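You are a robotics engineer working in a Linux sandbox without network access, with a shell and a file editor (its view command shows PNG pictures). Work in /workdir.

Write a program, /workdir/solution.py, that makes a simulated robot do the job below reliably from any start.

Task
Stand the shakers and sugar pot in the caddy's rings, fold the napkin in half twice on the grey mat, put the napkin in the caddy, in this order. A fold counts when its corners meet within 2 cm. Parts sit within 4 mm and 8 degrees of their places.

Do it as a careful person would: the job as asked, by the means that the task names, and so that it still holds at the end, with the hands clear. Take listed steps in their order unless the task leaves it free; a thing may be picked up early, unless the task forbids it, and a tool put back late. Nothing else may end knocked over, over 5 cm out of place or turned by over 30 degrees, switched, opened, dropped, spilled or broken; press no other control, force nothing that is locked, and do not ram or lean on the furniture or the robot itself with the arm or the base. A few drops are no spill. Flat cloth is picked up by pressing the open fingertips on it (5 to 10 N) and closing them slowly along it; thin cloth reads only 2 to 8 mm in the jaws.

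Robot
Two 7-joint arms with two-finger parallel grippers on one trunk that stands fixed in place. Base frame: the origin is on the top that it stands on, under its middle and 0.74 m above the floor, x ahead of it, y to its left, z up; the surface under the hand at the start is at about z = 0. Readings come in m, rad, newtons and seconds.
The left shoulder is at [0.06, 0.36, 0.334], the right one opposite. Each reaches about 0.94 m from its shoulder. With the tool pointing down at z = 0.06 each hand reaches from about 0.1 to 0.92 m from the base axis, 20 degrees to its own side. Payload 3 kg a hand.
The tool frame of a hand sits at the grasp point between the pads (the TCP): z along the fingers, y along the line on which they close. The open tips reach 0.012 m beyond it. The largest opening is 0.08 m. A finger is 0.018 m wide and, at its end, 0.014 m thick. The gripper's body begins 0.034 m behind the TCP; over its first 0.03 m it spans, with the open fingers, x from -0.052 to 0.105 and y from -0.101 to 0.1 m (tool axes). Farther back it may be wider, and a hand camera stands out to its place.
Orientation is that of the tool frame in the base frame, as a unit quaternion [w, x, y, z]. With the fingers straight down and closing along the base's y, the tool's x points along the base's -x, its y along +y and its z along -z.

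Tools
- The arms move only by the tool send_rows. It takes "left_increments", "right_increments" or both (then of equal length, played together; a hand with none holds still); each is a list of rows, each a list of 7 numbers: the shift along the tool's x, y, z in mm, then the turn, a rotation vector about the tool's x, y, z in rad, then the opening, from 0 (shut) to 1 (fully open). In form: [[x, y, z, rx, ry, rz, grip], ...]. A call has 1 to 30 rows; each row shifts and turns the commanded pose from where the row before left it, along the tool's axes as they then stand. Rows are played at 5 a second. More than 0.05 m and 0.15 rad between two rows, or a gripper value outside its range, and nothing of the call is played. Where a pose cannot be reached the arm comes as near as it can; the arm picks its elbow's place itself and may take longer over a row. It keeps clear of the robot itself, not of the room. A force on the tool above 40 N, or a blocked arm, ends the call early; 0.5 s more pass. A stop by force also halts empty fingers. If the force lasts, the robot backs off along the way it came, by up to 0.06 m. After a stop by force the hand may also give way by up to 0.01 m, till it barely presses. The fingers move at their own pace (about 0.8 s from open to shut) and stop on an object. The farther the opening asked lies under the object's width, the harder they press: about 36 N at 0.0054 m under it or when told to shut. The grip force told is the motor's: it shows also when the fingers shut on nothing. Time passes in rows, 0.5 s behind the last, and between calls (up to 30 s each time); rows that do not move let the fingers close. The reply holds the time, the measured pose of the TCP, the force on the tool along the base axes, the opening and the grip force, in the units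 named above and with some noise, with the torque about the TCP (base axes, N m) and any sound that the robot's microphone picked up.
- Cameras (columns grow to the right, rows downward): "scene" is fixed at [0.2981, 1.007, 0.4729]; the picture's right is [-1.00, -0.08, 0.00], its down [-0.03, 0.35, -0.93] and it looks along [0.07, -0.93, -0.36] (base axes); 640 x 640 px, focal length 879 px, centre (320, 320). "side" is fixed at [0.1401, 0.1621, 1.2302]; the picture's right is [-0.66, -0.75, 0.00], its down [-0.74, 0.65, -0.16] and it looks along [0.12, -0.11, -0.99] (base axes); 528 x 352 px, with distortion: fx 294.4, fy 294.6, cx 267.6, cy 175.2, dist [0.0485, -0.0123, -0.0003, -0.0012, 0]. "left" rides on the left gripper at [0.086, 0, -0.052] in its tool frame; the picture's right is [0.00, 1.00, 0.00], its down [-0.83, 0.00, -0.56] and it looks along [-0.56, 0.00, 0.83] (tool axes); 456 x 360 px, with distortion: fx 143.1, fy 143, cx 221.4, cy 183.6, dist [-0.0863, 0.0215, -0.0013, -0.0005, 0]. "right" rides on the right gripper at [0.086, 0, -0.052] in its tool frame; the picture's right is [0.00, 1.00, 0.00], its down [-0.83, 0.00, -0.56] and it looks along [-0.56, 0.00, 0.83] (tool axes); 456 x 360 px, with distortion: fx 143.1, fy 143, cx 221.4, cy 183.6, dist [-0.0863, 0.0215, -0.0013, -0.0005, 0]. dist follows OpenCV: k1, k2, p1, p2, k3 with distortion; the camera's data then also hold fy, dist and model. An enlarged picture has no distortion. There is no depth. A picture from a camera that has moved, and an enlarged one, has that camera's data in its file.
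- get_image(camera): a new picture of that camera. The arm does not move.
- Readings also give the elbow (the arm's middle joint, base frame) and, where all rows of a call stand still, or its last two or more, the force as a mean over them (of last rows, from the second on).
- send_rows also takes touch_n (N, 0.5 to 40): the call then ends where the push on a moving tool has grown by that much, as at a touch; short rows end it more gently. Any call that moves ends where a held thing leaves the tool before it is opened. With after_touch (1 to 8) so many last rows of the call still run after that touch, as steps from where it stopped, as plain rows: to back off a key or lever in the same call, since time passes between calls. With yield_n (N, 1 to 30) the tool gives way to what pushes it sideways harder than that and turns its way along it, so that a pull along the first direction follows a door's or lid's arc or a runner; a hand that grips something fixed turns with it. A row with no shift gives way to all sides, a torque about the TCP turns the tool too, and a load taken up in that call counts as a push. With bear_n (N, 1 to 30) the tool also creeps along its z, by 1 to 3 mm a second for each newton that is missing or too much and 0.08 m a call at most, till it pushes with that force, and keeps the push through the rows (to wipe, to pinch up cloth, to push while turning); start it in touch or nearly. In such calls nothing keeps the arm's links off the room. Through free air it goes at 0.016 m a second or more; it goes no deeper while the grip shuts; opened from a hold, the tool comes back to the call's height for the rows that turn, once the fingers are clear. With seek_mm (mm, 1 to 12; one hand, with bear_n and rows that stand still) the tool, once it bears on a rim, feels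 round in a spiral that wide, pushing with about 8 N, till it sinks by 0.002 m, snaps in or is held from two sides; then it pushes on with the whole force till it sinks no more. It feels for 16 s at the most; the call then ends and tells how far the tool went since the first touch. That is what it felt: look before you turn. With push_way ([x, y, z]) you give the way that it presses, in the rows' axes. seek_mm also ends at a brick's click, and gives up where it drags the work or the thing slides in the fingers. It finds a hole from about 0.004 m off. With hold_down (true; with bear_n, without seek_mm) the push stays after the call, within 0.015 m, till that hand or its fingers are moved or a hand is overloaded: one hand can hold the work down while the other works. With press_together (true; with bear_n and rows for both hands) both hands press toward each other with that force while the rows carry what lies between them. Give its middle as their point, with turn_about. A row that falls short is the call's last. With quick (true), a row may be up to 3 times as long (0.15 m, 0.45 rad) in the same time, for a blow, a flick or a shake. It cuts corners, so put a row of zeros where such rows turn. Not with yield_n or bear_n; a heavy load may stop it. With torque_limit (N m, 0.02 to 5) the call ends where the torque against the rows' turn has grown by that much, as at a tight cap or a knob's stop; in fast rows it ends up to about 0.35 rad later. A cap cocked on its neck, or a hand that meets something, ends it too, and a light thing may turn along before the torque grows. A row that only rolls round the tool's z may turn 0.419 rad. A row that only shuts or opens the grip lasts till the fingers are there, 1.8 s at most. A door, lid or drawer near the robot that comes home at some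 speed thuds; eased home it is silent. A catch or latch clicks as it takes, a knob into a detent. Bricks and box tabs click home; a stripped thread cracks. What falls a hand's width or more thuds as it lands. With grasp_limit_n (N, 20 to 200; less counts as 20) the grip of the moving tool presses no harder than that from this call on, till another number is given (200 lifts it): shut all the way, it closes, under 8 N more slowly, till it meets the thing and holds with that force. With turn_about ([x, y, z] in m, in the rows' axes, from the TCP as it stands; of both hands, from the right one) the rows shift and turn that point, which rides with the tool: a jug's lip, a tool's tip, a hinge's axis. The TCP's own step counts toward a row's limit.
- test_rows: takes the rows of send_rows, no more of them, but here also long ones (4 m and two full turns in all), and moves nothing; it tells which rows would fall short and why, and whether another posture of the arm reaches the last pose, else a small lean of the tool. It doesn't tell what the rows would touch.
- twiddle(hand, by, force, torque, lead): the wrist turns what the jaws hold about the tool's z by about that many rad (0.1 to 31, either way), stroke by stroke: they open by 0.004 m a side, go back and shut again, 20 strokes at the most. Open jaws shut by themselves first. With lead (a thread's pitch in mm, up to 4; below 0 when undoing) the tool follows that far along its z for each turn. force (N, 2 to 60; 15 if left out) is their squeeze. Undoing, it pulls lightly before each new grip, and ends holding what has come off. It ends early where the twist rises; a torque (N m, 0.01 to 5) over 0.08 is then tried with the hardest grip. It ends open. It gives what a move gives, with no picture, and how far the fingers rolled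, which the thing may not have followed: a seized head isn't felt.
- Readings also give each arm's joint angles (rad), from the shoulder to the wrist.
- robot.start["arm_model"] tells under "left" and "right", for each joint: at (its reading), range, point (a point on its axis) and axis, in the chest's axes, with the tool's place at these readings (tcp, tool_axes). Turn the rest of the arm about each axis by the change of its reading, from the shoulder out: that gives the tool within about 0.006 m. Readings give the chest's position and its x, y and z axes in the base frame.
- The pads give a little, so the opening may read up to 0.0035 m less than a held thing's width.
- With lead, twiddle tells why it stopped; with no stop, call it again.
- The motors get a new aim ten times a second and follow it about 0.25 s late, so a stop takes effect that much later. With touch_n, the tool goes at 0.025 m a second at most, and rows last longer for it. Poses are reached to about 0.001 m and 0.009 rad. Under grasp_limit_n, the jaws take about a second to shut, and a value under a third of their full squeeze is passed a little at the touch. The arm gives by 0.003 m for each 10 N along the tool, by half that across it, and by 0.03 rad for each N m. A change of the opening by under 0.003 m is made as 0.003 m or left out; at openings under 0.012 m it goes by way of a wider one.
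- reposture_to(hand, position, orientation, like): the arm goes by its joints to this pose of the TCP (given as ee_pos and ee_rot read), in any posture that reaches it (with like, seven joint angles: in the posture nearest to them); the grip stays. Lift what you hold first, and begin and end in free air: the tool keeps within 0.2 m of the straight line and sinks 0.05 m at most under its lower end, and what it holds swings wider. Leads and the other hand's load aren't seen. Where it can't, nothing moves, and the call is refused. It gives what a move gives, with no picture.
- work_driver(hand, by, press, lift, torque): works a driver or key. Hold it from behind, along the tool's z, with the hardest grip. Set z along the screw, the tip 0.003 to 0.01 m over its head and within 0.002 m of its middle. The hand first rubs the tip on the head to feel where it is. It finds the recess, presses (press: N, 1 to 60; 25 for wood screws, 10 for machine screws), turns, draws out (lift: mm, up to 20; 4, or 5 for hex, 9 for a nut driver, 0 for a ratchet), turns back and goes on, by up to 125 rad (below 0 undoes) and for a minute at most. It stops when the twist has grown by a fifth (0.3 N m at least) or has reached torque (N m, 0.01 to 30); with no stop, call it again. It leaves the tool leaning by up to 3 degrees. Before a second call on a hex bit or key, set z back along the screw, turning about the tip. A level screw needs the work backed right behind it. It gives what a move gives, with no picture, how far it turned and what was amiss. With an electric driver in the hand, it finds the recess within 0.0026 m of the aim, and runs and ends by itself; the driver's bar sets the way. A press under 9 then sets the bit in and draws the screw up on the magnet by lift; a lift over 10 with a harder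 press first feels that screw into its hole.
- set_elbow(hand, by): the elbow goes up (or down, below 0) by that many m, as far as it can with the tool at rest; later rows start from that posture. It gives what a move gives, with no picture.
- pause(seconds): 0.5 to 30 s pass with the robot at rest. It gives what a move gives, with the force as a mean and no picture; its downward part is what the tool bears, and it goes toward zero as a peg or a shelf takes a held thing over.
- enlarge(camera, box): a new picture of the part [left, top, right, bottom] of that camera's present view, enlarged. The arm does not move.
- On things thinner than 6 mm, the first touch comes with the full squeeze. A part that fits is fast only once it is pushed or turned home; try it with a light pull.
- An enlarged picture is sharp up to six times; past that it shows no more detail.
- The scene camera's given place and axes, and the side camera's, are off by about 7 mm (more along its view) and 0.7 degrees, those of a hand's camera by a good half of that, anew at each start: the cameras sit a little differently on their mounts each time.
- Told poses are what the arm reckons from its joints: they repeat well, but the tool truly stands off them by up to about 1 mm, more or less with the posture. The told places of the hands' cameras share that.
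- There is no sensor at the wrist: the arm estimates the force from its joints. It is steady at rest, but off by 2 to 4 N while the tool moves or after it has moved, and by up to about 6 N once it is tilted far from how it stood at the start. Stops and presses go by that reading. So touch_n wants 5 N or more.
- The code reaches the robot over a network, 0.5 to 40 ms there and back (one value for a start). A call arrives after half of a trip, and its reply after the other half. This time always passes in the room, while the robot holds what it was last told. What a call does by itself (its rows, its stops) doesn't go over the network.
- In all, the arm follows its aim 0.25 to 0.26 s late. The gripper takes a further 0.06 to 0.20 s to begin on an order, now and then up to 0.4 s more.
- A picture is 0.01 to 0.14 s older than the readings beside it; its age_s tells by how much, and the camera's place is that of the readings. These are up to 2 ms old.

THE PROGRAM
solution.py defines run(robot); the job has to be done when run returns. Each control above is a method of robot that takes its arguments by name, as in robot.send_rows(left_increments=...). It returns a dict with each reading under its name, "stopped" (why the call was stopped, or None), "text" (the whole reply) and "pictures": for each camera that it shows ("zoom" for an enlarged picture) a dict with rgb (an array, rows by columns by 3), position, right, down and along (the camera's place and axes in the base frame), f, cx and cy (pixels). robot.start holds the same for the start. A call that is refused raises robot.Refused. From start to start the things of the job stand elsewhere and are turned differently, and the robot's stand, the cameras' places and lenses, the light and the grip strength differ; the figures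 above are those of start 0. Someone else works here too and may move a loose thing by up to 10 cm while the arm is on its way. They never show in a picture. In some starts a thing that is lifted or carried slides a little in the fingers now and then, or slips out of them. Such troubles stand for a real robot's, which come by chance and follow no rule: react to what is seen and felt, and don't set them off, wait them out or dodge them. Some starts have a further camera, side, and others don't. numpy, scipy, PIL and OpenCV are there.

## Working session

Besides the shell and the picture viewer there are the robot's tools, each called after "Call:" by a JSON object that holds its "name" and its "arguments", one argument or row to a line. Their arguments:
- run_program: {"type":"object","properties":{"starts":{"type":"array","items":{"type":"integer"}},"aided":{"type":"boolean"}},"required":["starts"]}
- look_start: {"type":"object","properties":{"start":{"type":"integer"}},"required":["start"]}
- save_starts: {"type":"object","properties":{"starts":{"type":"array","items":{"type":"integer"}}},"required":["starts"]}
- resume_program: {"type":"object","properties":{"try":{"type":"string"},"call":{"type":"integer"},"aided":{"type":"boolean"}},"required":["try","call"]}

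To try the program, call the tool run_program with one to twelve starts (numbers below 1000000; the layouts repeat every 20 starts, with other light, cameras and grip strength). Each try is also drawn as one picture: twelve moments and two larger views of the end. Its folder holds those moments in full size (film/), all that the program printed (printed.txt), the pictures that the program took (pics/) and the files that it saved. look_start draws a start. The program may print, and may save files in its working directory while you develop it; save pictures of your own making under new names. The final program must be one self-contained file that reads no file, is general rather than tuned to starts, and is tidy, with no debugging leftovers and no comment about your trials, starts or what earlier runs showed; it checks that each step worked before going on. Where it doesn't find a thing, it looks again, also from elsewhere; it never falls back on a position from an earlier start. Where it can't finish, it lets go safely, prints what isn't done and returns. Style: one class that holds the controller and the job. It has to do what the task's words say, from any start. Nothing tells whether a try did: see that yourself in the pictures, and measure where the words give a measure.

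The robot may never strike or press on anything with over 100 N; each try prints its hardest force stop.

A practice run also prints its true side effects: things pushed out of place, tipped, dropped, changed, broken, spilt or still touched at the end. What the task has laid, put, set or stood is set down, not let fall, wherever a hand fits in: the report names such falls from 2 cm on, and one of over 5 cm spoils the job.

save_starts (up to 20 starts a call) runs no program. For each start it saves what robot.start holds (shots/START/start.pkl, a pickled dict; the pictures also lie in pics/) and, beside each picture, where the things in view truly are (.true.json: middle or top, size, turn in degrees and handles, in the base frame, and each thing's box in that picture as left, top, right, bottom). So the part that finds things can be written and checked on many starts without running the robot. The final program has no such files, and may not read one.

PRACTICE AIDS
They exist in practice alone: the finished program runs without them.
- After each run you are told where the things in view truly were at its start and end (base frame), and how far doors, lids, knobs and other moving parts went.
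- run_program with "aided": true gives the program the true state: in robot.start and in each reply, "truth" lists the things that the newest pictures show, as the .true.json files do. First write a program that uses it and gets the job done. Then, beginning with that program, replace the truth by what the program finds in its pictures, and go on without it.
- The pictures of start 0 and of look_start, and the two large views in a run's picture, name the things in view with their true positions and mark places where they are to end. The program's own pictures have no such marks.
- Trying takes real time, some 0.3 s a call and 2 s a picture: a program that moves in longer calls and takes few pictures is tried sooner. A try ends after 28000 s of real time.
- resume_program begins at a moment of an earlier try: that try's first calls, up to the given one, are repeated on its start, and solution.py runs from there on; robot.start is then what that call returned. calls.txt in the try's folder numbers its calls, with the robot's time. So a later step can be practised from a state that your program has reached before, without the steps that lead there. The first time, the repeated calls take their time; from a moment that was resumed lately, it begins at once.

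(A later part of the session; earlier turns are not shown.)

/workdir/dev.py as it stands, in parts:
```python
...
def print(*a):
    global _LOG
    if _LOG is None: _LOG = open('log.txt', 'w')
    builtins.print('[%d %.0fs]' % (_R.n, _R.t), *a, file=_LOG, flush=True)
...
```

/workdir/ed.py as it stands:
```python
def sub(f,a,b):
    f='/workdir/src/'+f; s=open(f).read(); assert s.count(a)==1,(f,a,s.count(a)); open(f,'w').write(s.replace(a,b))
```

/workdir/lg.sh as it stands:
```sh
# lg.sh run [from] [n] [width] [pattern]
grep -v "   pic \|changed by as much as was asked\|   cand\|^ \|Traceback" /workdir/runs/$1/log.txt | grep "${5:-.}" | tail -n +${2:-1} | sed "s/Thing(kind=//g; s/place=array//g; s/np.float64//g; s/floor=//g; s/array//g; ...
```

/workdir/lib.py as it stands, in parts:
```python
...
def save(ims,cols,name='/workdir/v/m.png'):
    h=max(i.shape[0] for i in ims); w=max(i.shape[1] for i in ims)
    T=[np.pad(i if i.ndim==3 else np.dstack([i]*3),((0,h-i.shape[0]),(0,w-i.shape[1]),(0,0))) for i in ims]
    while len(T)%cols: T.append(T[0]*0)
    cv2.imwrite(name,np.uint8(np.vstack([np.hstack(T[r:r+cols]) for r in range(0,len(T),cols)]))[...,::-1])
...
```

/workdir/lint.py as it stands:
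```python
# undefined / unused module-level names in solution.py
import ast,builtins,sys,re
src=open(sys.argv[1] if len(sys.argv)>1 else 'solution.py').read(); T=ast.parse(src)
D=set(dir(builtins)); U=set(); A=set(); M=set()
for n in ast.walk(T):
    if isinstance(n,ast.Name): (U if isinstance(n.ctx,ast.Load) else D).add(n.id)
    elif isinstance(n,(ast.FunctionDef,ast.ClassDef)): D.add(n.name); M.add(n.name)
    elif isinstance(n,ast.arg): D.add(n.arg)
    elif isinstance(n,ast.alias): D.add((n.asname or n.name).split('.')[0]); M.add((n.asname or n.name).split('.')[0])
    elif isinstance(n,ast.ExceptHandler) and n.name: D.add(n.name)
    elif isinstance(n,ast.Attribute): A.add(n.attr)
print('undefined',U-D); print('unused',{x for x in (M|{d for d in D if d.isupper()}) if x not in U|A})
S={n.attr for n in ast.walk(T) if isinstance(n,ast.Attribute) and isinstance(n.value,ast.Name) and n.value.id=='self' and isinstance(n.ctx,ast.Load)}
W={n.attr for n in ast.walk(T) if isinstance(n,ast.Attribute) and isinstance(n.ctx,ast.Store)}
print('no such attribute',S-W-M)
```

View /workdir/runs/163_start237/film.png

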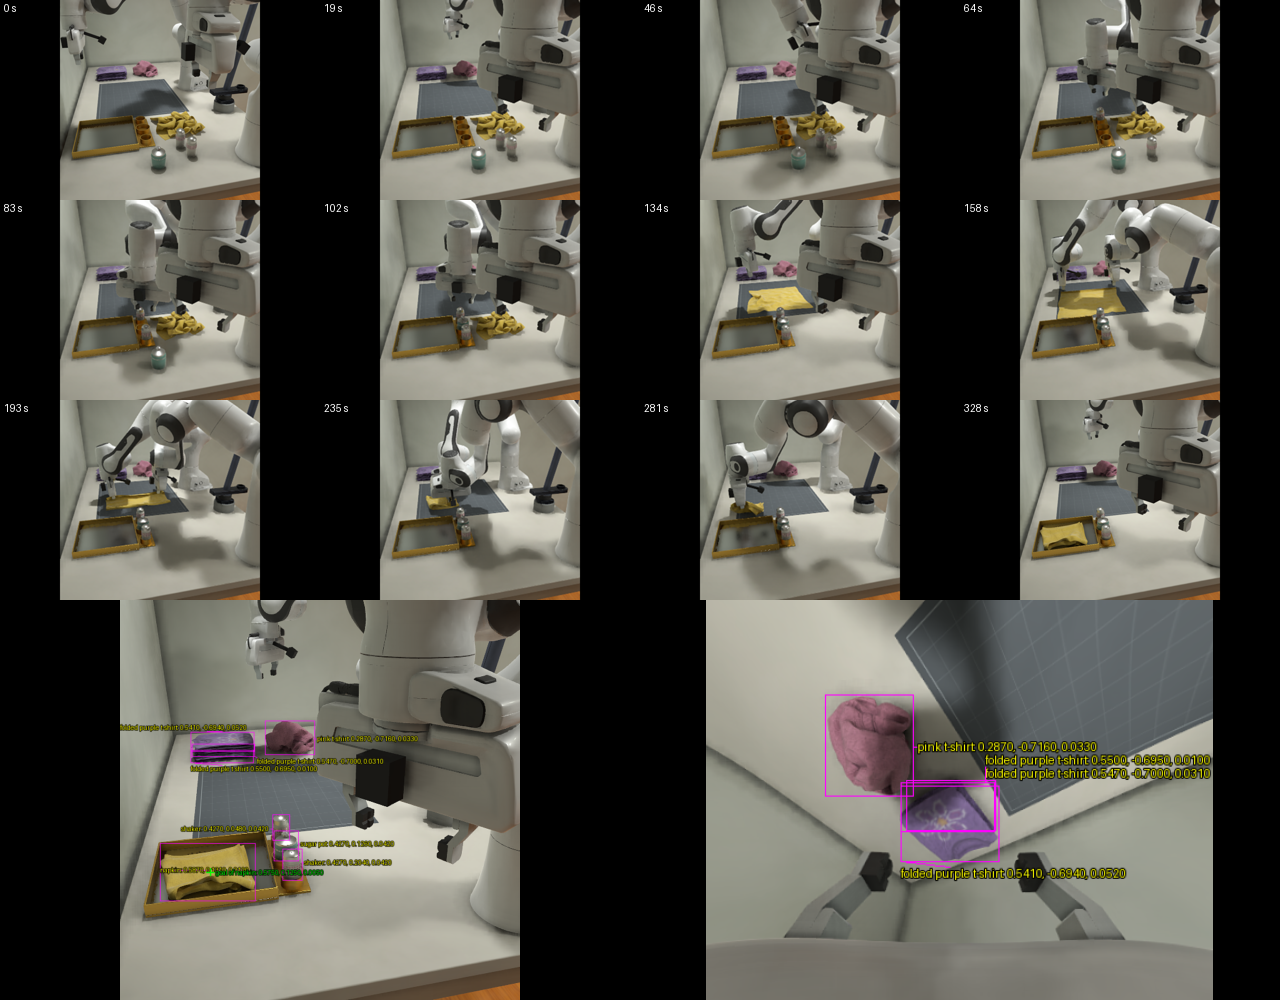

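```bash
cd /workdir && ls runs/163_start246/film && sed -n 55,125p runs/163_start246/calls.txt | tr '\n' ';' && echo && ls runs/163_start246/pics | tr '\n' ' ' && python3 - <<'E'
from PIL import Image, ImageDraw
import glob
M=Image.new('RGB',(4*400,3*270))
for k,s in enumerate(range(236,248)):
    f=sorted(glob.glob(f'runs/163_start{s}/film/*'))
    im=Image.open(f'runs/163_start{s}/film.png').crop((120,760,400,950)).resize((400,270),Image.LANCZOS)
    ImageDraw.Draw(im).text((4,4),str(s),fill='white')
    M.paste(im,(k%4*400,k//4*270))
M.save('m_163.png')
E
sed -n 1,256p src/70_stand.py | grep -v '#D$' | sed -n 90,256p
```

```text
00_0s.png
01_18s.png
02_52s.png
03_70s.png
04_95s.png
05_116s.png
06_147s.png
07_173s.png
08_223s.png
09_269s.png
10_336s.png
11_394s.png
55 90.5 s enlarge;56 92.0 s send_rows;57 94.5 s send_rows;58 96.0 s send_rows;59 98.7 s send_rows;60 100.2 s send_rows;61 101.6 s send_rows;62 104.5 s send_rows;63 108.2 s send_rows;64 108.2 s enlarge;65 110.3 s send_rows;66 110.4 s enlarge;67 116.0 s send_rows;68 116.0 s test_rows;69 118.5 s send_rows;70 118.5 s enlarge;71 120.0 s send_rows;72 122.5 s send_rows;73 124.0 s send_rows;74 127.9 s send_rows;75 128.0 s enlarge;76 129.0 s send_rows;77 131.4 s send_rows;78 132.9 s send_rows;79 134.5 s send_rows;80 134.5 s enlarge;81 134.6 s enlarge;82 138.1 s send_rows;83 142.2 s send_rows;84 142.3 s enlarge;85 142.3 s test_rows;86 144.8 s send_rows;87 147.0 s send_rows;88 152.9 s send_rows;89 155.2 s send_rows;90 158.1 s send_rows;91 158.1 s enlarge;92 158.2 s test_rows;93 158.2 s test_rows;94 158.2 s test_rows;95 158.3 s test_rows;96 158.3 s test_rows;97 163.4 s send_rows;98 167.3 s send_rows;99 169.3 s send_rows;100 173.4 s send_rows;101 175.6 s send_rows;102 175.6 s enlarge;103 175.7 s test_rows;104 175.7 s test_rows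;105 180.8 s send_rows;106 183.3 s send_rows;107 186.1 s send_rows;108 187.0 s send_rows;109 190.5 s send_rows;110 191.9 s send_rows;111 197.2 s send_rows;112 198.5 s send_rows;113 200.0 s send_rows;114 205.0 s send_rows;115 206.7 s send_rows;116 211.4 s send_rows;117 213.6 s send_rows;118 213.6 s enlarge;119 213.6 s test_rows;120 213.7 s test_rows;121 218.3 s send_rows;122 218.4 s enlarge;123 218.4 s enlarge;124 223.2 s send_rows;125 224.1 s send_rows;
000_left.json 000_left.png 000_right.json 000_right.png 000_scene.json 000_scene.png 000_side.json 000_side.png 003_zoom.json 003_zoom.png 006_zoom.json 006_zoom.png 008_zoom.json 008_zoom.png 011_zoom.json 011_zoom.png 016_zoom.json 016_zoom.png 019_zoom.json 019_zoom.png 023_zoom.json 023_zoom.png 024_zoom.json 024_zoom.png 026_zoom.json 026_zoom.png 028_zoom.json 028_zoom.png 032_zoom.json 032_zoom.png 038_zoom.json 038_zoom.png 045_zoom.json 045_zoom.png 046_zoom.json 046_zoom.png 049_zoom.json 049_zoom.png 056_zoom.json 056_zoom.png 062_zoom.json 062_zoom.png 063_zoom.json 063_zoom.png 068_zoom.json 068_zoom.png 080_zoom.json 080_zoom.png 082_zoom.json 082_zoom.png 087_zoom.json 087_zoom.png 093_zoom.json 093_zoom.png 099_zoom.json 099_zoom.png 100_zoom.json 100_zoom.png 104_zoom.json 104_zoom.png 113_zoom.json 113_zoom.png 126_zoom.json 126_zoom.png 145_zoom.json 145_zoom.png 149_zoom.json 149_zoom.png 150_zoom.json 150_zoom.png 155_zoom.json 155_zoom.png 156_zoom.json 156_zoom.png 175_zoom.json 175_zoom.png 178_zoom.json 178_zoom.png 179_zoom.json 179_zoom.png 184_zoom.json 184_zoom.png 198_zoom.json 198_zoom.png 204_zoom.json 204_zoom.png 217_zoom.json 217_zoom.png 219_zoom.json 219_zoom.png 224_zoom.json 224_zoom.png 226_zoom.json 226_zoom.png         for bonus, put, last_pitch in ends:
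            for merit, last_yaw in self.hand_yaws(hand, hold_point(put), last_pitch, opening, posts):
                if put.yaw is not None:
                    put = put._replace(yaw=thing.yaw + last_yaw - yaw)
                    merit += 0.01 * np.sin(put.yaw)
                goals.append((merit + bonus, put, pointing_down(last_yaw, last_pitch)))
        return sorted(goals, key=lambda goal: -goal[0])[:2]

    def carrying_way(self, hand, thing, taking, goal, posts):
        """The lowest way, to above a goal, on which hand and load pass over the napkin and clear all else."""
        grasp, shape = hold_point(thing), THINGS[thing.kind]
        load = [girdle(thing, UP, shape["radius"], z, np.arange(8) * np.pi / 4)[0] for z in (0.0, 0.035, 0.07)]
        points = np.r_[hand_points(2 * shape["radius"]), taking.inv().apply(np.concatenate(load) - grasp)]
        for height in max(grasp[2], goal[0][2] - CADDY_FLOOR) + np.array([0.048, 0.07, 0.095]):
            for short in (0.0, 0.09):
                way = self.route(hand, (grasp, taking), (goal[0] - [short, 0.0, 0.0], goal[1]), height)[:3]
                way += [(at(goal[0], height), goal[1])] * bool(short)
                if clearance(swept(points, way), posts, self.fence()) > 0.006:
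                    return way
        return None

    def plan_transfer(self, thing):
        """A hand, its rotation, its way and the thing as put down, for moving a thing; None if there are none."""
        posts, grasp, plans = self.posts(thing), hold_point(thing), []
        opening = 2 * THINGS[thing.kind]["radius"] + 0.026
        if thing.yaw is None:
            grips = [(pitch, None) for pitch in (0.0, 0.2, -0.2, -0.4, -0.6)]
        else:
            grips = [(pitch, [yaw]) for pitch in (0.0, 0.3, 0.6, -0.2) for yaw in (thing.yaw, thing.yaw + np.pi)]
            grips.append((STEEP, [thing.yaw]))
        for hand in HANDS:
            for pitch, yaws in grips:
                options = self.hand_yaws(hand, grasp, pitch, opening, posts, yaws)
                for gain, put, setting in self.goals(hand, thing, pitch, options[0][1], posts) if options else ():
                    plans += [(merit + gain - 0.006 * abs(pitch), hand, pointing_down(yaw, pitch), put, setting)
                              for merit, yaw in options]
        for _, hand, taking, put, setting in sorted(plans, key=lambda plan: -plan[0])[:60]:
            goal = (hold_point(put), setting)
            way = self.carrying_way(hand, thing, taking, goal, posts)
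            if way:
                self.park(OTHER[hand])
                coming = self.route(hand, self.pose(hand), (backed_off(grasp, taking), taking), CLEAR_HEIGHT)
                if self.feasible({hand: coming + [(grasp,)] + way + [goal, (backed_off(*goal),)]}):
                    return hand, taking, way, put
        return None

    def inspect(self, hand, thing, rotation):
        """The thing's pose as seen from where the hand is about to take it."""
        self.travel(hand, backed_off(hold_point(thing), rotation), rotation, 2 * THINGS[thing.kind]["radius"] + 0.026)
        seen, edges, band = fit_thing([self.look(hand, thing.place, 0.07, THING_TOP)], thing, 0.045, ANY_YAW)
        if edges[0] < 0.56 or edges[0] + band[0] < 0.72:
            raise RuntimeError(f"the {thing.kind} isn't where it was")
        return seen

    def take_thing(self, hand, thing, rotation):
        grasp, diameter = hold_point(thing), 2 * THINGS[thing.kind]["radius"]
        if thing.yaw is not None:
            rotation = Rotation.from_euler("z", wrap(2 * (thing.yaw - yaw_of(rotation))) / 2) * rotation
            grasp = grasp + 0.002 * UP
        self.move({hand: [(backed_off(grasp, rotation, 0.05), rotation)]})
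        if self.move({hand: [(grasp,)]}, touch_n=9) and length(self.position(hand) - grasp) > 0.012:
            raise RuntimeError(f"the hand met something on its way to the {thing.kind}")
        self.set_opening({hand: 0.0}, grasp_limit_n=40)
        if abs(self.width(hand) - diameter) > 0.007:
            raise RuntimeError(f"the {thing.kind} wasn't caught")
        self.held = [hand]

    def let_go(self, hand):
        self.set_opening({hand: min(FULL_OPENING, self.width(hand) + 0.016)})
        self.held = []
        self.move({hand: [(backed_off(*self.pose(hand), 0.05),), (backed_off(*self.pose(hand)),)]}, 0.025)

    def put_in_ring(self, hand, ring):
        kind, height = RINGS[ring][0], hold_point(self.seated(ring))[2]
        self.check_caddy(hand, 0.005)
        for offset in FEELING_ROUND:
            above = max(height + CADDY_TOP + 0.002, min(self.position(hand)[2] + 0.004, height + CADDY_TOP + 0.012))
            self.move({hand: [(at(self.position(hand), above),), (at(self.ring_place(ring) + offset, above),)]}, 0.02)
            self.lower(hand, height - 0.008)
            if self.position(hand)[2] < height + 0.013:
                break
        else:
            raise RuntimeError(f"the {kind} didn't go into its ring")
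        if self.position(hand)[2] > height + 0.003:
            self.lower(hand, height - 0.004, 10)
        self.let_go(hand)
        if not self.check_caddy(hand, 0.005) or not self.ring_holds(hand, ring):
            self.caddy = None
            raise RuntimeError(f"the {kind} doesn't stand in its ring")
        self.filled.add(ring)

    def check_caddy(self, hand, reach):
        """Refine the caddy's pose from where the hand is; whether it is seen there."""
        view = self.look(hand, in_frame(self.caddy, (-0.11, 0.0)), np.array([0.08, 0.13]), CADDY_TOP)
        caddy, match = fit_caddy(view, self.caddy, reach, 0.016)
        if match > 0.56:
            self.caddy = caddy
        return match > 0.56

    def ring_holds(self, hand, ring):
        thing = self.seated(ring)
        seen, edges, _ = fit_thing([self.look(hand, thing.place, 0.05, THING_TOP)], thing, 0.008)
        return edges[0] > 0.6 and length(seen.place - thing.place) < 0.005

    def move_one_thing(self):
        """Take the next loose thing a stage further: onto its foot, or into a ring."""
        for thing in sorted(self.loose, key=lambda thing: (length(thing.place - self.side_spot()) > 0.08,
                                                           thing.kind, -thing.place[0])):
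            plan = self.plan_transfer(thing)
            if plan:
                break
        else:
            raise RuntimeError("no way to take the shakers or the pot was found")
        hand, taking, way, put = plan
        seen = self.inspect(hand, thing, taking)
        self.loose = [seen if other is thing else other for other in self.loose]
        if (length(seen.place - thing.place) > 0.01 or (seen.yaw is None) != (thing.yaw is None)
                or (seen.yaw is not None and abs(wrap(seen.yaw - thing.yaw)) > 0.3)):
            return
        self.take_thing(hand, seen, taking)
        self.loose = [other for other in self.loose if other is not seen]
        self.move({hand: [(at(self.position(hand), way[0][0][2]),), *way[1:], (hold_point(put) + 0.04 * UP,)]}, 0.022)
        if put.floor:
            self.put_in_ring(hand, min(range(len(RINGS)), key=lambda ring: length(self.ring_place(ring) - put.place)))
        else:
            self.lower(hand, hold_point(put)[2] - 0.01)
            self.let_go(hand)
            self.loose.append(put)

    def stand_things(self):
        troubles = 0
        for _ in range(30):
            try:
                if self.caddy is None:
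                    self.locate_caddy()
                if len(self.filled) == len(RINGS):
                    return
                if not self.loose:
                    self.survey()
                self.move_one_thing()
            except (RuntimeError, self.robot.Refused) as trouble:
                print(f"Trouble: {trouble}")
                troubles += 1
                self.loose = []
                self.withdraw()
                if troubles > 6:
                    break
        raise RuntimeError("the shakers and the pot aren't all in their rings")

    def withdraw(self):
        """After a trouble: set down what is still held, on the mat if that can be reached, and lift the hands."""
        hands, self.held = self.held, []
        for hand in (hand for hand in hands if self.width(hand) > 0.02):
            spot = self.side_spot()
            self.attempt(self.move, {hand: [(backed_off(*self.pose(hand), 0.03),)]})
            self.attempt(self.travel, hand, at(spot, 0.1), self.rotation(hand), step=0.022)
            self.attempt(self.lower, hand, 0.012)
        for hand in HANDS:
            if self.position(hand)[2] < CLEAR_HEIGHT - 0.01:
                self.attempt(self.let_go, hand)
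        self.park_both()
```

View /workdir/m_163.png

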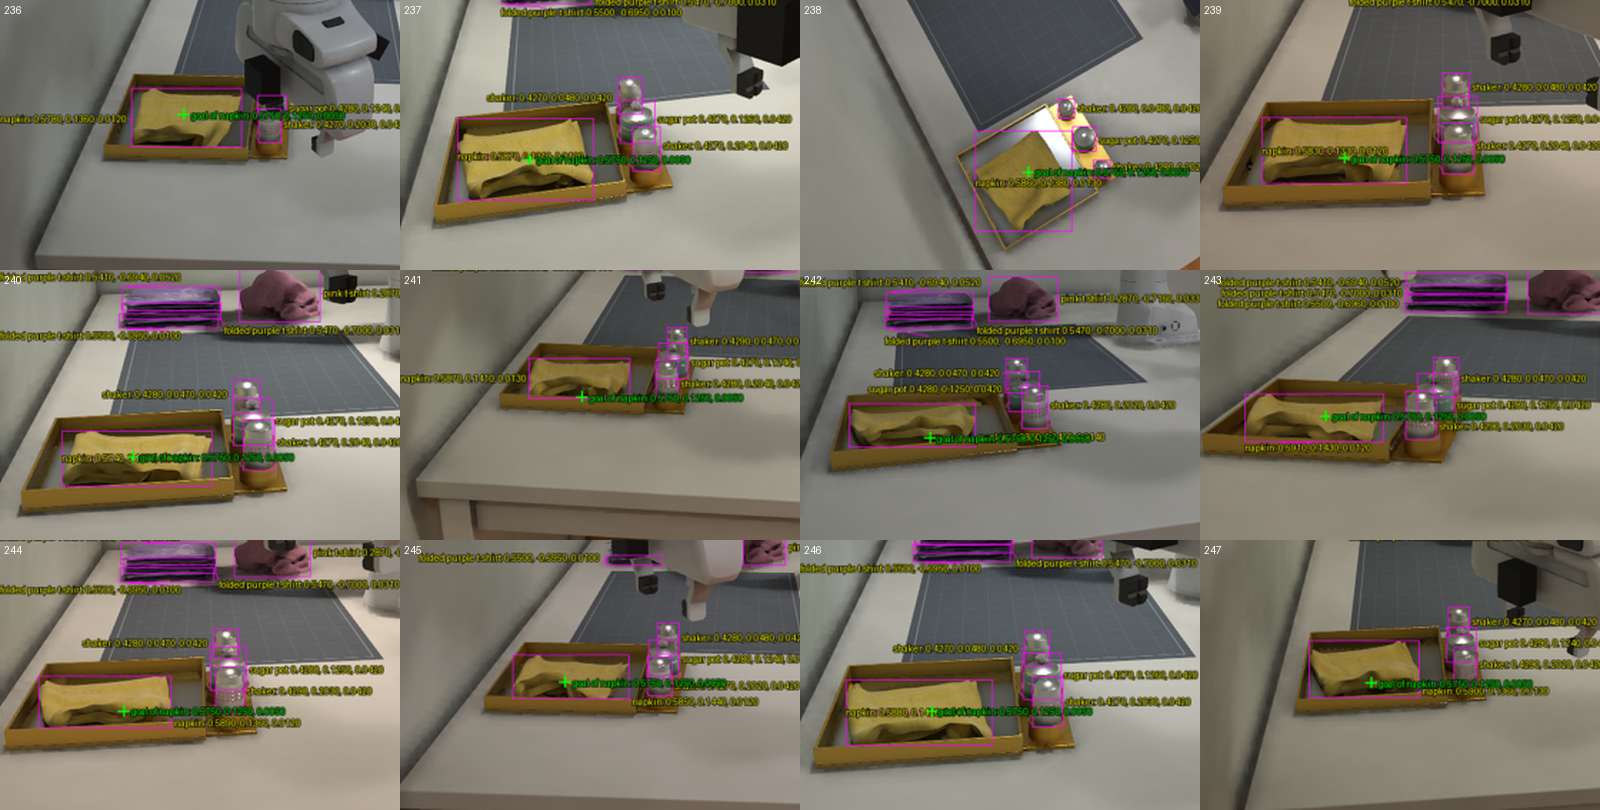

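```bash
cd /workdir; f(){ awk -v a=$2 'NR>=a{printf "%s:%.1f%s ", $1, $2-p, ($4=="send_rows"?"":substr($4,1,1))} {p=$2}' runs/163_start$1/calls.txt; echo; }; f 246 82; echo; f 243 68; echo; sed -n 125,190p runs/163_start246/calls.txt | awk '{printf "%s@%s ", $1,$2}'; echo; grep -v '#D$' src/80_napkin.py | sed -n 85,225p
```

```text
82:3.5 83:4.1 84:0.1e 85:0.0t 86:2.5 87:2.2 88:5.9 89:2.3 90:2.9 91:0.0e 92:0.1t 93:0.0t 94:0.0t 95:0.1t 96:0.0t 97:5.1 98:3.9 99:2.0 100:4.1 101:2.2 102:0.0e 103:0.1t 104:0.0t 105:5.1 106:2.5 107:2.8 108:0.9 109:3.5 110:1.4 111:5.3 112:1.3 113:1.5 114:5.0 115:1.7 116:4.7 117:2.2 118:0.0e 119:0.0t 120:0.1t 121:4.6 122:0.1e 123:0.0e 124:4.8 125:0.9 126:3.2 127:0.0e 128:0.0e 129:4.0 130:1.1 131:1.5 132:4.9 133:2.5 134:2.3 135:4.9 136:1.7 137:3.5 138:1.9r 139:2.6 140:4.9 141:1.7 142:4.6 143:2.9 144:0.0e 145:0.1t 146:5.9 147:0.0e 148:0.1e 149:4.9 150:0.9 151:4.6 152:0.0e 153:3.8 154:1.0 155:1.6 156:4.9 157:2.5 158:3.1 159:4.7 160:1.7 161:4.2 162:5.8r 163:4.6 164:0.0e 165:3.1 166:1.5r 167:0.1t 168:4.8 169:0.1e 170:5.7 171:1.0 172:3.1 173:6.5 174:3.0 175:3.5 176:1.1 177:1.7 178:3.0 179:1.3r 180:4.5 181:0.0e 182:2.6 183:0.0e 184:4.6 185:4.3 186:4.5 187:0.1e 188:2.7 189:0.1e 190:4.7 

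68:0.0t 69:2.7 70:2.1 71:5.9 72:1.6 73:2.1 74:0.0e 75:0.0t 76:0.1t 77:4.7 78:3.9 79:1.8 80:3.7 81:2.1 82:0.0e 83:0.0t 84:0.1t 85:4.7 86:4.7 87:1.4 88:3.3 89:1.3 90:4.7 91:1.3 92:1.5 93:4.9 94:2.5 95:4.7 96:2.1 97:0.0e 98:0.1t 99:0.0t 100:5.3 101:0.1e 102:0.0e 103:4.7 104:1.5 105:3.1 106:0.0e 107:0.0e 108:4.0 109:0.9 110:1.5 111:4.9 112:1.7 113:2.1 114:5.0 115:1.5 116:3.3 117:1.8r 118:2.1 119:4.9 120:1.8 121:4.5 122:2.9 123:0.0e 124:0.0t 125:5.9 126:0.0e 127:0.1e 128:4.9 129:0.9 130:4.6 131:0.0e 132:3.7 133:0.9 134:2.3 135:4.9 136:2.5 137:2.3 138:4.7 139:1.5 140:5.0 141:4.7r 142:5.2 143:0.0e 144:3.0 145:1.5r 146:0.0t 147:4.7 148:0.0e 149:5.7 150:1.5 151:3.1 152:6.5 153:2.9 154:3.6 155:0.9 156:1.7 157:2.9 158:1.4r 159:4.6 160:0.0e 161:2.6 162:0.0e 163:4.5 164:4.4 165:4.5 166:0.0e 167:2.7 168:0.0e 169:4.6 

125@224.1 126@227.3 127@227.3 128@227.3 129@231.3 130@232.4 131@233.9 132@238.8 133@241.3 134@243.6 135@248.5 136@250.2 137@253.7 138@255.6 139@258.2 140@263.1 141@264.8 142@269.4 143@272.3 144@272.3 145@272.4 146@278.3 147@278.3 148@278.4 149@283.3 150@284.2 151@288.8 152@288.8 153@292.6 154@293.6 155@295.2 156@300.1 157@302.6 158@305.7 159@310.4 160@312.1 161@316.3 162@322.1 163@326.7 164@326.7 165@329.8 166@331.3 167@331.4 168@336.2 169@336.3 170@342.0 171@343.0 172@346.1 173@352.6 174@355.6 175@359.1 176@360.2 177@361.9 178@364.9 179@366.2 180@370.7 181@370.7 182@373.3 183@373.3 184@377.9 185@382.2 186@386.7 187@386.8 188@389.5 189@389.6 190@394.3 
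            view = self.look(hand, shifted(grip, -grip.flap / 2).place, 0.03 + max(grip.flap, grip.margin))
            z = LAYER * (1 + layers) / 2
            side = edge_offset(view, shifted(grip, -0.008, -grip.margin).place, -grip.along, z)
            inside = max(0.0, 0.012 - grip.margin - (side or 0.0))
            front = edge_offset(view, shifted(grip, -grip.flap, inside).place, -grip.inward, z)
            if front is None or (side is None and grip.margin < FOLD_MARGIN):
                raise RuntimeError("the napkin isn't where it was")
            outside = (view["eye"][:2] - grip.place) @ grip.along < 0
            aimed[hand] = shifted(grip, -front, -(side or 0.0) * outside)
        return aimed

    def pinch(self, grips, layers=1):
        """Pick up the cloth from above some grips; a hand that misses it tries again farther in."""
        for hand in grips:
            self.bend_wrist(hand)
        for deeper in (0.0, 0.012):
            missing = {hand: shifted(grip, deeper)._replace(flap=grip.flap + deeper, gap=grip.gap + deeper)
                       for hand, grip in grips.items() if not self.holds_cloth(hand)}
            if missing:
                self.close_on(missing, layers)
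                grips = {**grips, **missing}
        self.held = list(grips)
        self.check_hold()
        return grips

    def bend_wrist(self, hand):
        """Swing the elbow out if the wrist is nearly straight: like that the arm can't tell how hard it presses."""
        if abs(self.reading[hand + "_joint angles"][5]) < 0.3:
            self.reading = self.robot.set_elbow(hand=hand, by=-0.05)

    def close_on(self, grips, layers):
        """Press the open fingertips down and bring the outer one slowly to the inner one."""
        down, left = [(1.0, z) for z in (0.04, 0.03, 0.02, 0.008, 0.003, 0.0, 0.0, 0.0)], 1.0
        rows = round(max(grip.gap for grip in grips.values()) / 0.0045)
        for _ in range(3):
            closing = [(part, 0.0) for part in np.linspace(left, 0, 2 + int(rows * left))[1:]]
            if self.attempt(self.move, {hand: [astride(grip, layers, *station) for station in down + closing]
                                        for hand, grip in grips.items()}, grasp_limit_n=200):
                break
            down, left = [], min(1.0, max(self.width(hand) / grip.gap for hand, grip in grips.items()))
        self.opening.update(dict.fromkeys(grips, 0.0))
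        self.attempt(self.move, {hand: [(self.position(hand) + z * UP,) for z in (0.006, 0.014)] for hand in grips})

    def holds_cloth(self, hand):
        return self.opening[hand] == 0 and self.width(hand) > 0.0006

    def check_hold(self):
        if not all(self.holds_cloth(hand) for hand in self.held):
            raise RuntimeError("the napkin isn't in the fingers")

    def carry(self, grips, stations, step=0.015):
        """Take the hands through stations, each the arguments of a waypoint relative to their grips."""
        self.move({hand: [waypoint(grip, *station) for station in stations] for hand, grip in grips.items()}, step)
        self.check_hold()

    def drop_edge(self, grips, layers):
        """Set the held edge down at the grips, on top of some layers, let it go, smooth it and lift the hands."""
        floor = LAYER * layers
        self.carry(grips, ((0.0, floor + 0.007), (0.0, floor + 0.002)))
        self.held = []
        self.carry(grips, [(0.005, floor + 0.002, 0.01), *[(0.011, floor + 0.003, 0.026)] * 2,
                           (0.011, floor + 0.035, 0.026)], 0.02)
        self.smooth({hand: shifted(grip, grip.flap) for hand, grip in grips.items()}, layers)
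        self.lift_hands(grips)
        for hand, grip in sorted(grips.items(), reverse=True):
            if grip.margin > 0.03:
                self.smooth_corner(hand, grip, layers)

    def smooth_corner(self, hand, grip, layers):
        """Stroke out the corner beside the place of a grip."""
        outward = unit(grip.inward - grip.along)
        yaw = yaw_of(grip.rotation) + wrap(heading(outward) - heading(grip.inward))
        corner = grip._replace(place=shifted(grip, grip.flap, -grip.margin).place, inward=outward,
                               rotation=pointing_down(yaw))
        if hand == "left":
            self.park("right")
        above = waypoint(corner, -STROKE, 0.08)
        self.move({hand: [(at(above[0], 0.14), corner.rotation), above]})
        self.bend_wrist(hand)
        self.smooth({hand: corner}, layers)
        self.lift_hands([hand])

    def smooth(self, grips, layers):
        """Pin the cloth with one fingertip, a stroke short of the grips, and stroke it out to them with the other."""
        down = [(-STROKE, LAYER * layers + z, 0.0) for z in (0.035, 0.035, 0.02, 0.008, 0.003)]
        stroke = [(opening / 2 - STROKE, SQUASHED * layers + 0.00025, opening, 0.0055)
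                  for opening in (0.0, *np.linspace(0.0, FULL_OPENING, 12), FULL_OPENING)]
        self.attempt(self.carry, grips, down + stroke, 0.02)

    def lay_edge(self, grips):
        """Make the next fold: bring the held edge down on the free one in an arc, and leave it there."""
        layers = 2 * 2 ** self.folds
        grips = {hand: shifted(grip, *ALLOWANCES[self.folds][hand]) for hand, grip in grips.items()}
        self.carry(grips, [(-short, LAYER * layers + z) for short, z in LANDINGS[self.folds]])
        self.folds += 1
        self.drop_edge(grips, layers)

    def lift_hands(self, hands):
        """Lift hands from the cloth; the left one backs out from under the right arm as it rises."""
        ways = {"left": ((0.0, 0.0, 0.035), (0.0, 0.02, 0.06), (0.0, 0.13, 0.17)),
                "right": ((0.0, 0.0, 0.035), (0.0, 0.0, 0.08), (-0.02, 0.0, 0.2))}
        self.move({hand: [(at(self.position(hand)[:2] + (x, y), max(z, self.position(hand)[2])),)
                          for x, y, z in ways[hand]] for hand in hands})

    # ------------------------------------------------------------ spreading the napkin

    def novelty(self, point):
        return -0.35 * sum(length(point - place) < 0.04 for place in self.tried)

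    def slide_plan(self, corners):
        """A hand, its grip at a corner and a place far from the napkin to which it can slide that corner."""
        ways = (-1,) if self.napkin[1] > self.on_mat(0.0, 0.0)[1] else (-1, 1)
        places = ((0.535 - self.mat[0], 0.4), (-0.04, 0.42), (0.1, 0.1), (-0.08, 0.08))
        goals = [self.on_mat(*place) for place in places]
        for goal in sorted(goals, key=lambda place: -length(place - self.napkin)):
            leading = sorted(corners, key=lambda c: c.inward @ unit(goal - c.point) - c.merit - self.novelty(c.point))
            for corner, hand, way in product(leading, HANDS[::-1], ways):
                grip = self.edge_grip(hand, corner, way, (1, -1), margin=SLIDE_MARGIN)
                if grip and self.reaches(hand, at(goal, 0.02), grip.rotation):
                    self.tried.append(corner.point)
                    return hand, grip, goal
        raise RuntimeError("no corner of the napkin can be reached")

    def slide_across(self, corners):
        """Press the shut fingertips on a corner and slide the napkin by it to the other side of the mat."""
        hand, grip, goal = self.slide_plan(corners)
        self.park(OTHER[hand])
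        self.hover({hand: grip})
        self.bend_wrist(hand)
        grip = shifted(grip, -0.015)
        self.carry({hand: grip}, [(0.0, z) for z in (0.06, 0.06, 0.04, 0.02, 0.008, 0.003, 0.0005, 0.0005)], 0.045)
        way = [grip.place + (goal - grip.place) * [part ** 2, part] for part in np.linspace(0.2, 1, 5)]
        self.move({hand: [waypoint(grip._replace(place=place), 0.0, 0.0005) for place in way]}, 0.02)
        self.napkin, self.tried = goal - 0.2 * unit(goal - grip.place), []
        self.lift_hands([hand])

    def corner_pair(self, corners, rim, flat):
        """The two corners likeliest to be neighbours, and grips for both hands at them; None if there are none."""
        pairs = []
        for first in corners:
            for second in corners:
```

```bash
cd /workdir; grep -n -A3 "^ALLOWANCES" src/05_const.py; grep -n -B1 -A12 "def shifted\|def over_edge" src/4*.py | cut -c1-170; grep -n -A14 "def trueK" src/*.py | cut -c1-200; for d in runs/162_start*; do echo == $d; grep -i "true\|^K" $d/printed.txt | grep -v "held\|mid" | tail -4 | cut -c1-200; done
```

```text
55:ALLOWANCES = ({"left": (0.018, -0.007), "right": (0.008, 0.003)}, {"left": (0.008, -0.001), "right": (0.0045, 0.001)})
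56-# How far in from the mat's left edge the napkin is laid out, where the arms allow it.
57-LANE = 0.315
58-# To lay the hanging napkin out: how far in from the mat's left edge the hands are, how high, and their lean.
src/40_napkin.py-146-
src/40_napkin.py:147:def shifted(grip, inward=0.0, along=0.0):
src/40_napkin.py-148-    return grip._replace(place=grip.place + inward * grip.inward + along * grip.along)
src/40_napkin.py-149-
src/40_napkin.py-150-
src/40_napkin.py-151-def moved(grips, shift):
src/40_napkin.py-152-    return {hand: grip._replace(place=grip.place + shift) for hand, grip in grips.items()}
src/40_napkin.py-153-
src/40_napkin.py-154-
src/40_napkin.py-155-def back_to_back(grips):
src/40_napkin.py-156-    """Grips close together, with the hands' backs facing and their wrists leant apart as far as they need."""
src/40_napkin.py-157-    pitch = np.interp(length(grips["right"].place - grips["left"].place), (0.1, 0.16), (0.36, 0.2))
src/40_napkin.py-158-    return {hand: grip._replace(rotation=pointing_down(heading(grip.along), -pitch - more))
src/40_napkin.py-159-            for (hand, grip), more in zip(grips.items(), (0.02, -0.02))}
--
src/40_napkin.py-179-
src/40_napkin.py:180:def over_edge(grips, ends):
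src/40_napkin.py-181-    """The same grips, moved so that the edge which they hold will end on a line between two points."""
src/40_napkin.py-182-    along, (left, right) = unit(ends[1] - ends[0]), grips.values()
src/40_napkin.py-183-    span = min(length(right.place - left.place), length(ends[1] - ends[0]) - left.margin - right.margin)
src/40_napkin.py-184-    middle = np.mean(ends, 0) + (left.margin - right.margin) / 2 * along
src/40_napkin.py-185-    return {hand: grip._replace(place=middle + way * span / 2 * along + grip.flap * left_of(along),
src/40_napkin.py-186-                                inward=-left_of(along), along=-way * along,
src/40_napkin.py-187-                                rotation=Rotation.from_euler("z", heading(-way * along) - heading(grip.along))
src/40_napkin.py-188-                                * grip.rotation)
src/40_napkin.py-189-            for (hand, grip), way in zip(grips.items(), (-1, 1))}
src/40_napkin.py-190-
src/40_napkin.py-191-
src/40_napkin.py-192-def waypoint(grip, ahead, z, opening=0.0, tilt=0.0):
== runs/162_start369
== runs/162_start370
== runs/162_start371
== runs/162_start372
== runs/162_start374
== runs/162_start375
== runs/162_start376
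== runs/162_start377
== runs/162_start379
== runs/162_start433
== runs/162_start453
== runs/162_start473
```

```bash
cd /workdir && cat kl.sh tb.sh | cut -c1-200 | head -20; tail -12 runs/162_start369/printed.txt | cut -c1-220; python3 - <<'E'
import glob,re
for r in (158,159,162):
  for d in sorted(glob.glob(f'runs/{r}_start*')):
    L=[l.strip() for l in open(d+'/printed.txt') if re.match(r'\S*\s*(fold|end|tray|caddy|K|k)',l)]
    if r==162: print(d[-3:], [l[:110] for l in L][-4:])
E
```

```text
# kl.sh run : compact log
sh lg.sh $1 1 ${2:-40} ${3:-130} | grep -v "KEEP\|^RuntimeError\|>> attempt" | cut -d']' -f2- | sed 's/ open 0/ 0/'
cd /workdir; date; python3 s12.py $1; python3 s15.py $1 | cut -c1-20,49-79,108- | head -n -6; python3 s14.py $1 | tail -3;  for d in runs/$1*; do echo ${d:14} $(grep -m1 "shape 2" $d/log.txt | sed 's/
369 []
370 []
371 []
372 []
374 []
375 []
376 []
377 []
379 []
433 []
453 []
473 []
```

```bash
cd /workdir && python3 s12.py 162 | cut -c1-200; python3 s15.py 162 | cut -c1-220; python3 s14.py 162 | cut -c1-200 | tail -16
```

```text
369 0: n4 F1 7,9 |(4 6 1)(-4 -2 3)(14 0 7) 18 w34 |(0 9 1)(-6 -2 4)(14 4 7) 21 |(0 9 1)(-6 -2 3)(4 4 7) 12
370 0: n4 F1 6,8 |(2 7 0)(1 1 6)(11 6 11) 16 w41 |(-3 7 1)(-5 3 6)(16 1 5) 21 |(-3 7 -1)(-10 5 5)(4 7 5) 14
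371 0: n4 F1 7,8 |(2 8 1)(0 -3 8)(12 -1 3) 13 w30 |(-15 30 -3)(-19 15 3)(9 10 0) 33 |(-16 30 0)(-23 14 2)(-13 7 0) 34
372 0: n4 F1 7,7 |(3 8 0)(-3 6 4)(10 6 10) 15 w27 |(-6 15 -2)(-11 9 1)(17 5 3) 28 |(-6 15 -2)(-14 10 2)(-1 8 5) 17
374 0: n4 F1 6,8 |(1 8 1)(-4 1 4)(7 5 4) 11 w36 |(-2 9 -1)(-9 7 4)(11 7 2) 20 |(-2 9 -2)(-9 8 3)(0 8 2) 12
375 0: n4 F1 6,10 |(3 7 1)(-2 -1 10)(12 0 5) 14 w34 |(4 7 0)(-3 3 6)(17 0 3) 20 |(3 7 0)(-6 4 5)(1 9 5) 10
376 0: n4 F1 3,8 |(0 7 0)(-5 3 5)(8 5 13) 16 w35 |(-6 9 -2)(-9 8 5)(7 4 3) 16 |(-6 9 -2)(-10 8 3)(0 9 9) 13
377 0: n4 F1 6,10 |(2 8 0)(-4 2 5)(7 7 10) 14 w47 |(1 7 0)(-7 1 5)(5 2 4) 12 |(1 7 0)(-8 1 3)(0 8 9) 12
379 0: n4 F1 5,10 |(0 9 1)(-4 1 4)(7 9 10) 15 w40 |(-1 8 0)(-8 -1 1)(9 3 9) 19 |(-1 8 0)(-8 -1 1)(1 8 10) 15
433 0: n4 F1 14,3 |(2 19 -2)(-1 28 -2)(15 8 -1) 28 w31 |(-2 22 -8)(-4 28 -7)(15 13 -7) 29 |(-2 24 -3)(-10 26 -3)(13 7 -1) 29
453 0: n4 F1 13,1 |(3 18 0)(-2 7 4)(8 2 1) 18 w46 |(-8 30 -6)(-10 15 1)(1 10 -4) 31 |(-8 31 -4)(-10 14 3)(-1 5 0) 32
473 0: n4 F1 12,5 |(1 14 0)(-2 4 3)(7 7 3) 14 w36 |(-1 13 -2)(0 -2 3)(32 -10 -2) 40 |(-1 13 -1)(0 -2 3)(9 1 2) 15
162_369 A ( 29 -23)  P(  1   2)(  3   0)(  4   4)  C(  0  -1)(  0   0)(  0  -2)  R( -5   2)( -4   0)( -4   3) (540  37) rot
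162_370 A ( 13 -15)  P(  0   1)(  0   0)(  7  -2)  C(  0  -1)(  1  -1)(  1  -3)  R( -5   0)( -7   3)( -2   0) (526  42) rot
162_371 A (  2   1)  P(  1  -1)(  1  -1)( 15  -2)  C(  1   0)( -1   0)( -1  -2)  R(-19  24)(-18  19)(-16  15) (525  48) rot
162_372 A ( 12 -14)  P(  0   1)(  2   1)( 15   1)  C(  1  -1)(  1   0)(  0  -4)  R(-10   7)(-12   2)( -8   3) (524  50) rot
162_374 A (  8  -8)  P(  0  -1)(  0   0)(  8  -3)  C(  0   0)(  1  -1)(  1  -1)  R( -3   2)( -6   7)( -5   6) (524  41) rot
162_375 A (  1  -4)  P(  1  -1)(  1   0)(  3  -3)  C( -1   0)( -1   0)( -1  -1)  R(  1   2)( -1   5)(  2   5) (508  54) rot
162_376 A ( -3  -6)  P(  0   0)(  2   0)(  3  -1)  C(  1   0)(  1   2)(  1   0)  R( -6   2)( -7   4)( -5   0) (501  58) rot
162_377 A (  3 -10)  P(  0   0)(  0   0)(  2  -3)  C(  1   0)(  0   1)(  0   0)  R( -2  -1)( -3  -2)( -4  -2) (506  54) rot
162_379 A (  4 -14)  P(  0  -1)(  1  -1)(  3  -3)  C(  2   0)(  0   1)(  2  -2)  R( -3   0)( -4  -2)( -2   0) (500  57) rot
162_433 A (  7 -11)  P( -1  -1)( -1   0)( -2   1)  C(  3   1)(  4   1)(  0   0)  R( -5   4)( -6  -1)(  4   5) (464   3) rot
162_453 A (  1  -7)  P( -1   1)(  0   0)(  1   0)  C(  3   0)(  2   1)(  1  -1)  R(-12  11)( -9   7)( -8   9) (466   1) rot
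162_473 A (  7  -6)  P( -1   0)(  1  -1)(  8  -2)  C(  2   1)(  1   1)(  3  -2)  R( -2  -2)(  0  -6)( 15 -12) (467  15) rot
[[ 0.  0.  1. -0.  6. -1.]
 [ 1. -0.  1.  0.  1. -2.]
 [-6.  4. -6.  3. -3.  3.]]
[[1. 1. 1. 1. 5. 2.]
 [1. 1. 1. 1. 1. 1.]
 [5. 7. 5. 6. 7. 6.]]
162 369 (  0  -5) ( -2   2) ( -3  -3) (  2   1) (-10  -2) (  5   0) (-12  -7) (  6  -5) ( -4  -2) ( 14   0)
162 370 (  0  -3) (  0   3) ( -3  -4) (  1   1) (  3  -3) (  0   0) (  1  -6) ( 11  -1) (  1   1) ( 11   6)
162 371 ( -2  -3) ( -2   3) ( -4  -3) (  1   2) ( -1  -1) (  5   1) (  0  -6) ( 12  -4) (  0  -3) ( 12  -1)
162 372 ( -1  -5) ( -2   1) ( -4  -6) (  1  -2) (  0  -4) (  6   1) ( -1  -3) ( 12  -3) ( -3   6) ( 10   6)
162 374 (  0  -3) ( -1   3) ( -3  -4) (  0   1) (  0  -3) (  6   0) ( -1  -6) ( 10  -2) ( -4   1) (  7   5)
162 375 ( -2  -5) ( -2   3) ( -5  -4) ( -1   0) ( -9   0) (  1   3) (-15  -2) ( -1  -1) ( -2  -1) ( 12   0)
162 376 ( -1  -5) (  0   1) (  0  -2) (  1   1) (  5  -6) (  0   2) (  0  -3) ( 13  -1) ( -5   3) (  8   5)
162 377 ( -1  -6) ( -1   2) ( -3  -6) (  1  -2) (  1  -4) (  5   0) ( -1  -8) ( 10  -3) ( -4   2) (  7   7)
162 379 ( -3  -7) ( -2   2) ( -3  -6) (  0  -2) (  5  -6) (  5  -1) (  3 -12) ( 14  -4) ( -4   1) (  7   9)
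162 433 (  2  -5) ( -1  -7) ( -1  -6) (  3   7) (  0  -3) (  3   0) (  1  19) ( 17  -1) ( -1  28) ( 15   8)
162 453 (  1  -6) (  0  -7) ( -3  -6) (  0   6) (  3  -5) (  0   1) ( -2  -3) (  8  -8) ( -2   7) (  8   2)
162 473 ( -1  -5) (  0  -2) ( -2  -6) (  1   4) (  2  -4) (  3   1) (  1  -5) ( 10  -2) ( -2   4) (  7   7)
        C-aim     D-aim     Amid-P    Bmid-P   dA laid   dA end    C-P       D-P       C-A       D-A
mean   ( -1  -5) ( -1   0) ( -3  -5) (  1   1) (  0  -3) (  3   1) ( -2  -4) ( 10  -3) ( -2   4) ( 10   4)
std    (  1   1) (  1   4) (  1   1) (  1   3) (  5   2) (  2   1) (  5   7) (  4   2) (  2   8) (  3   3)
```

```bash
cd /workdir && python3 - <<'E'
from ed import sub
sub('05_const.py', '{"left": (0.018, -0.007)', '{"left": (0.013, -0.007)')
E
sh mkfinal.sh 2>/dev/null; python3 lint.py; diff solution.py fallback_163.py
```

```text
1668 solution.py
solution.py: 1543
undefined set()
unused {'run', '__init__'}
no such attribute set()
68c68
< ALLOWANCES = ({"left": (0.013, -0.007), "right": (0.008, 0.003)}, {"left": (0.008, -0.001), "right": (0.0045, 0.001)})
---
> ALLOWANCES = ({"left": (0.018, -0.007), "right": (0.008, 0.003)}, {"left": (0.008, -0.001), "right": (0.0045, 0.001)})
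```

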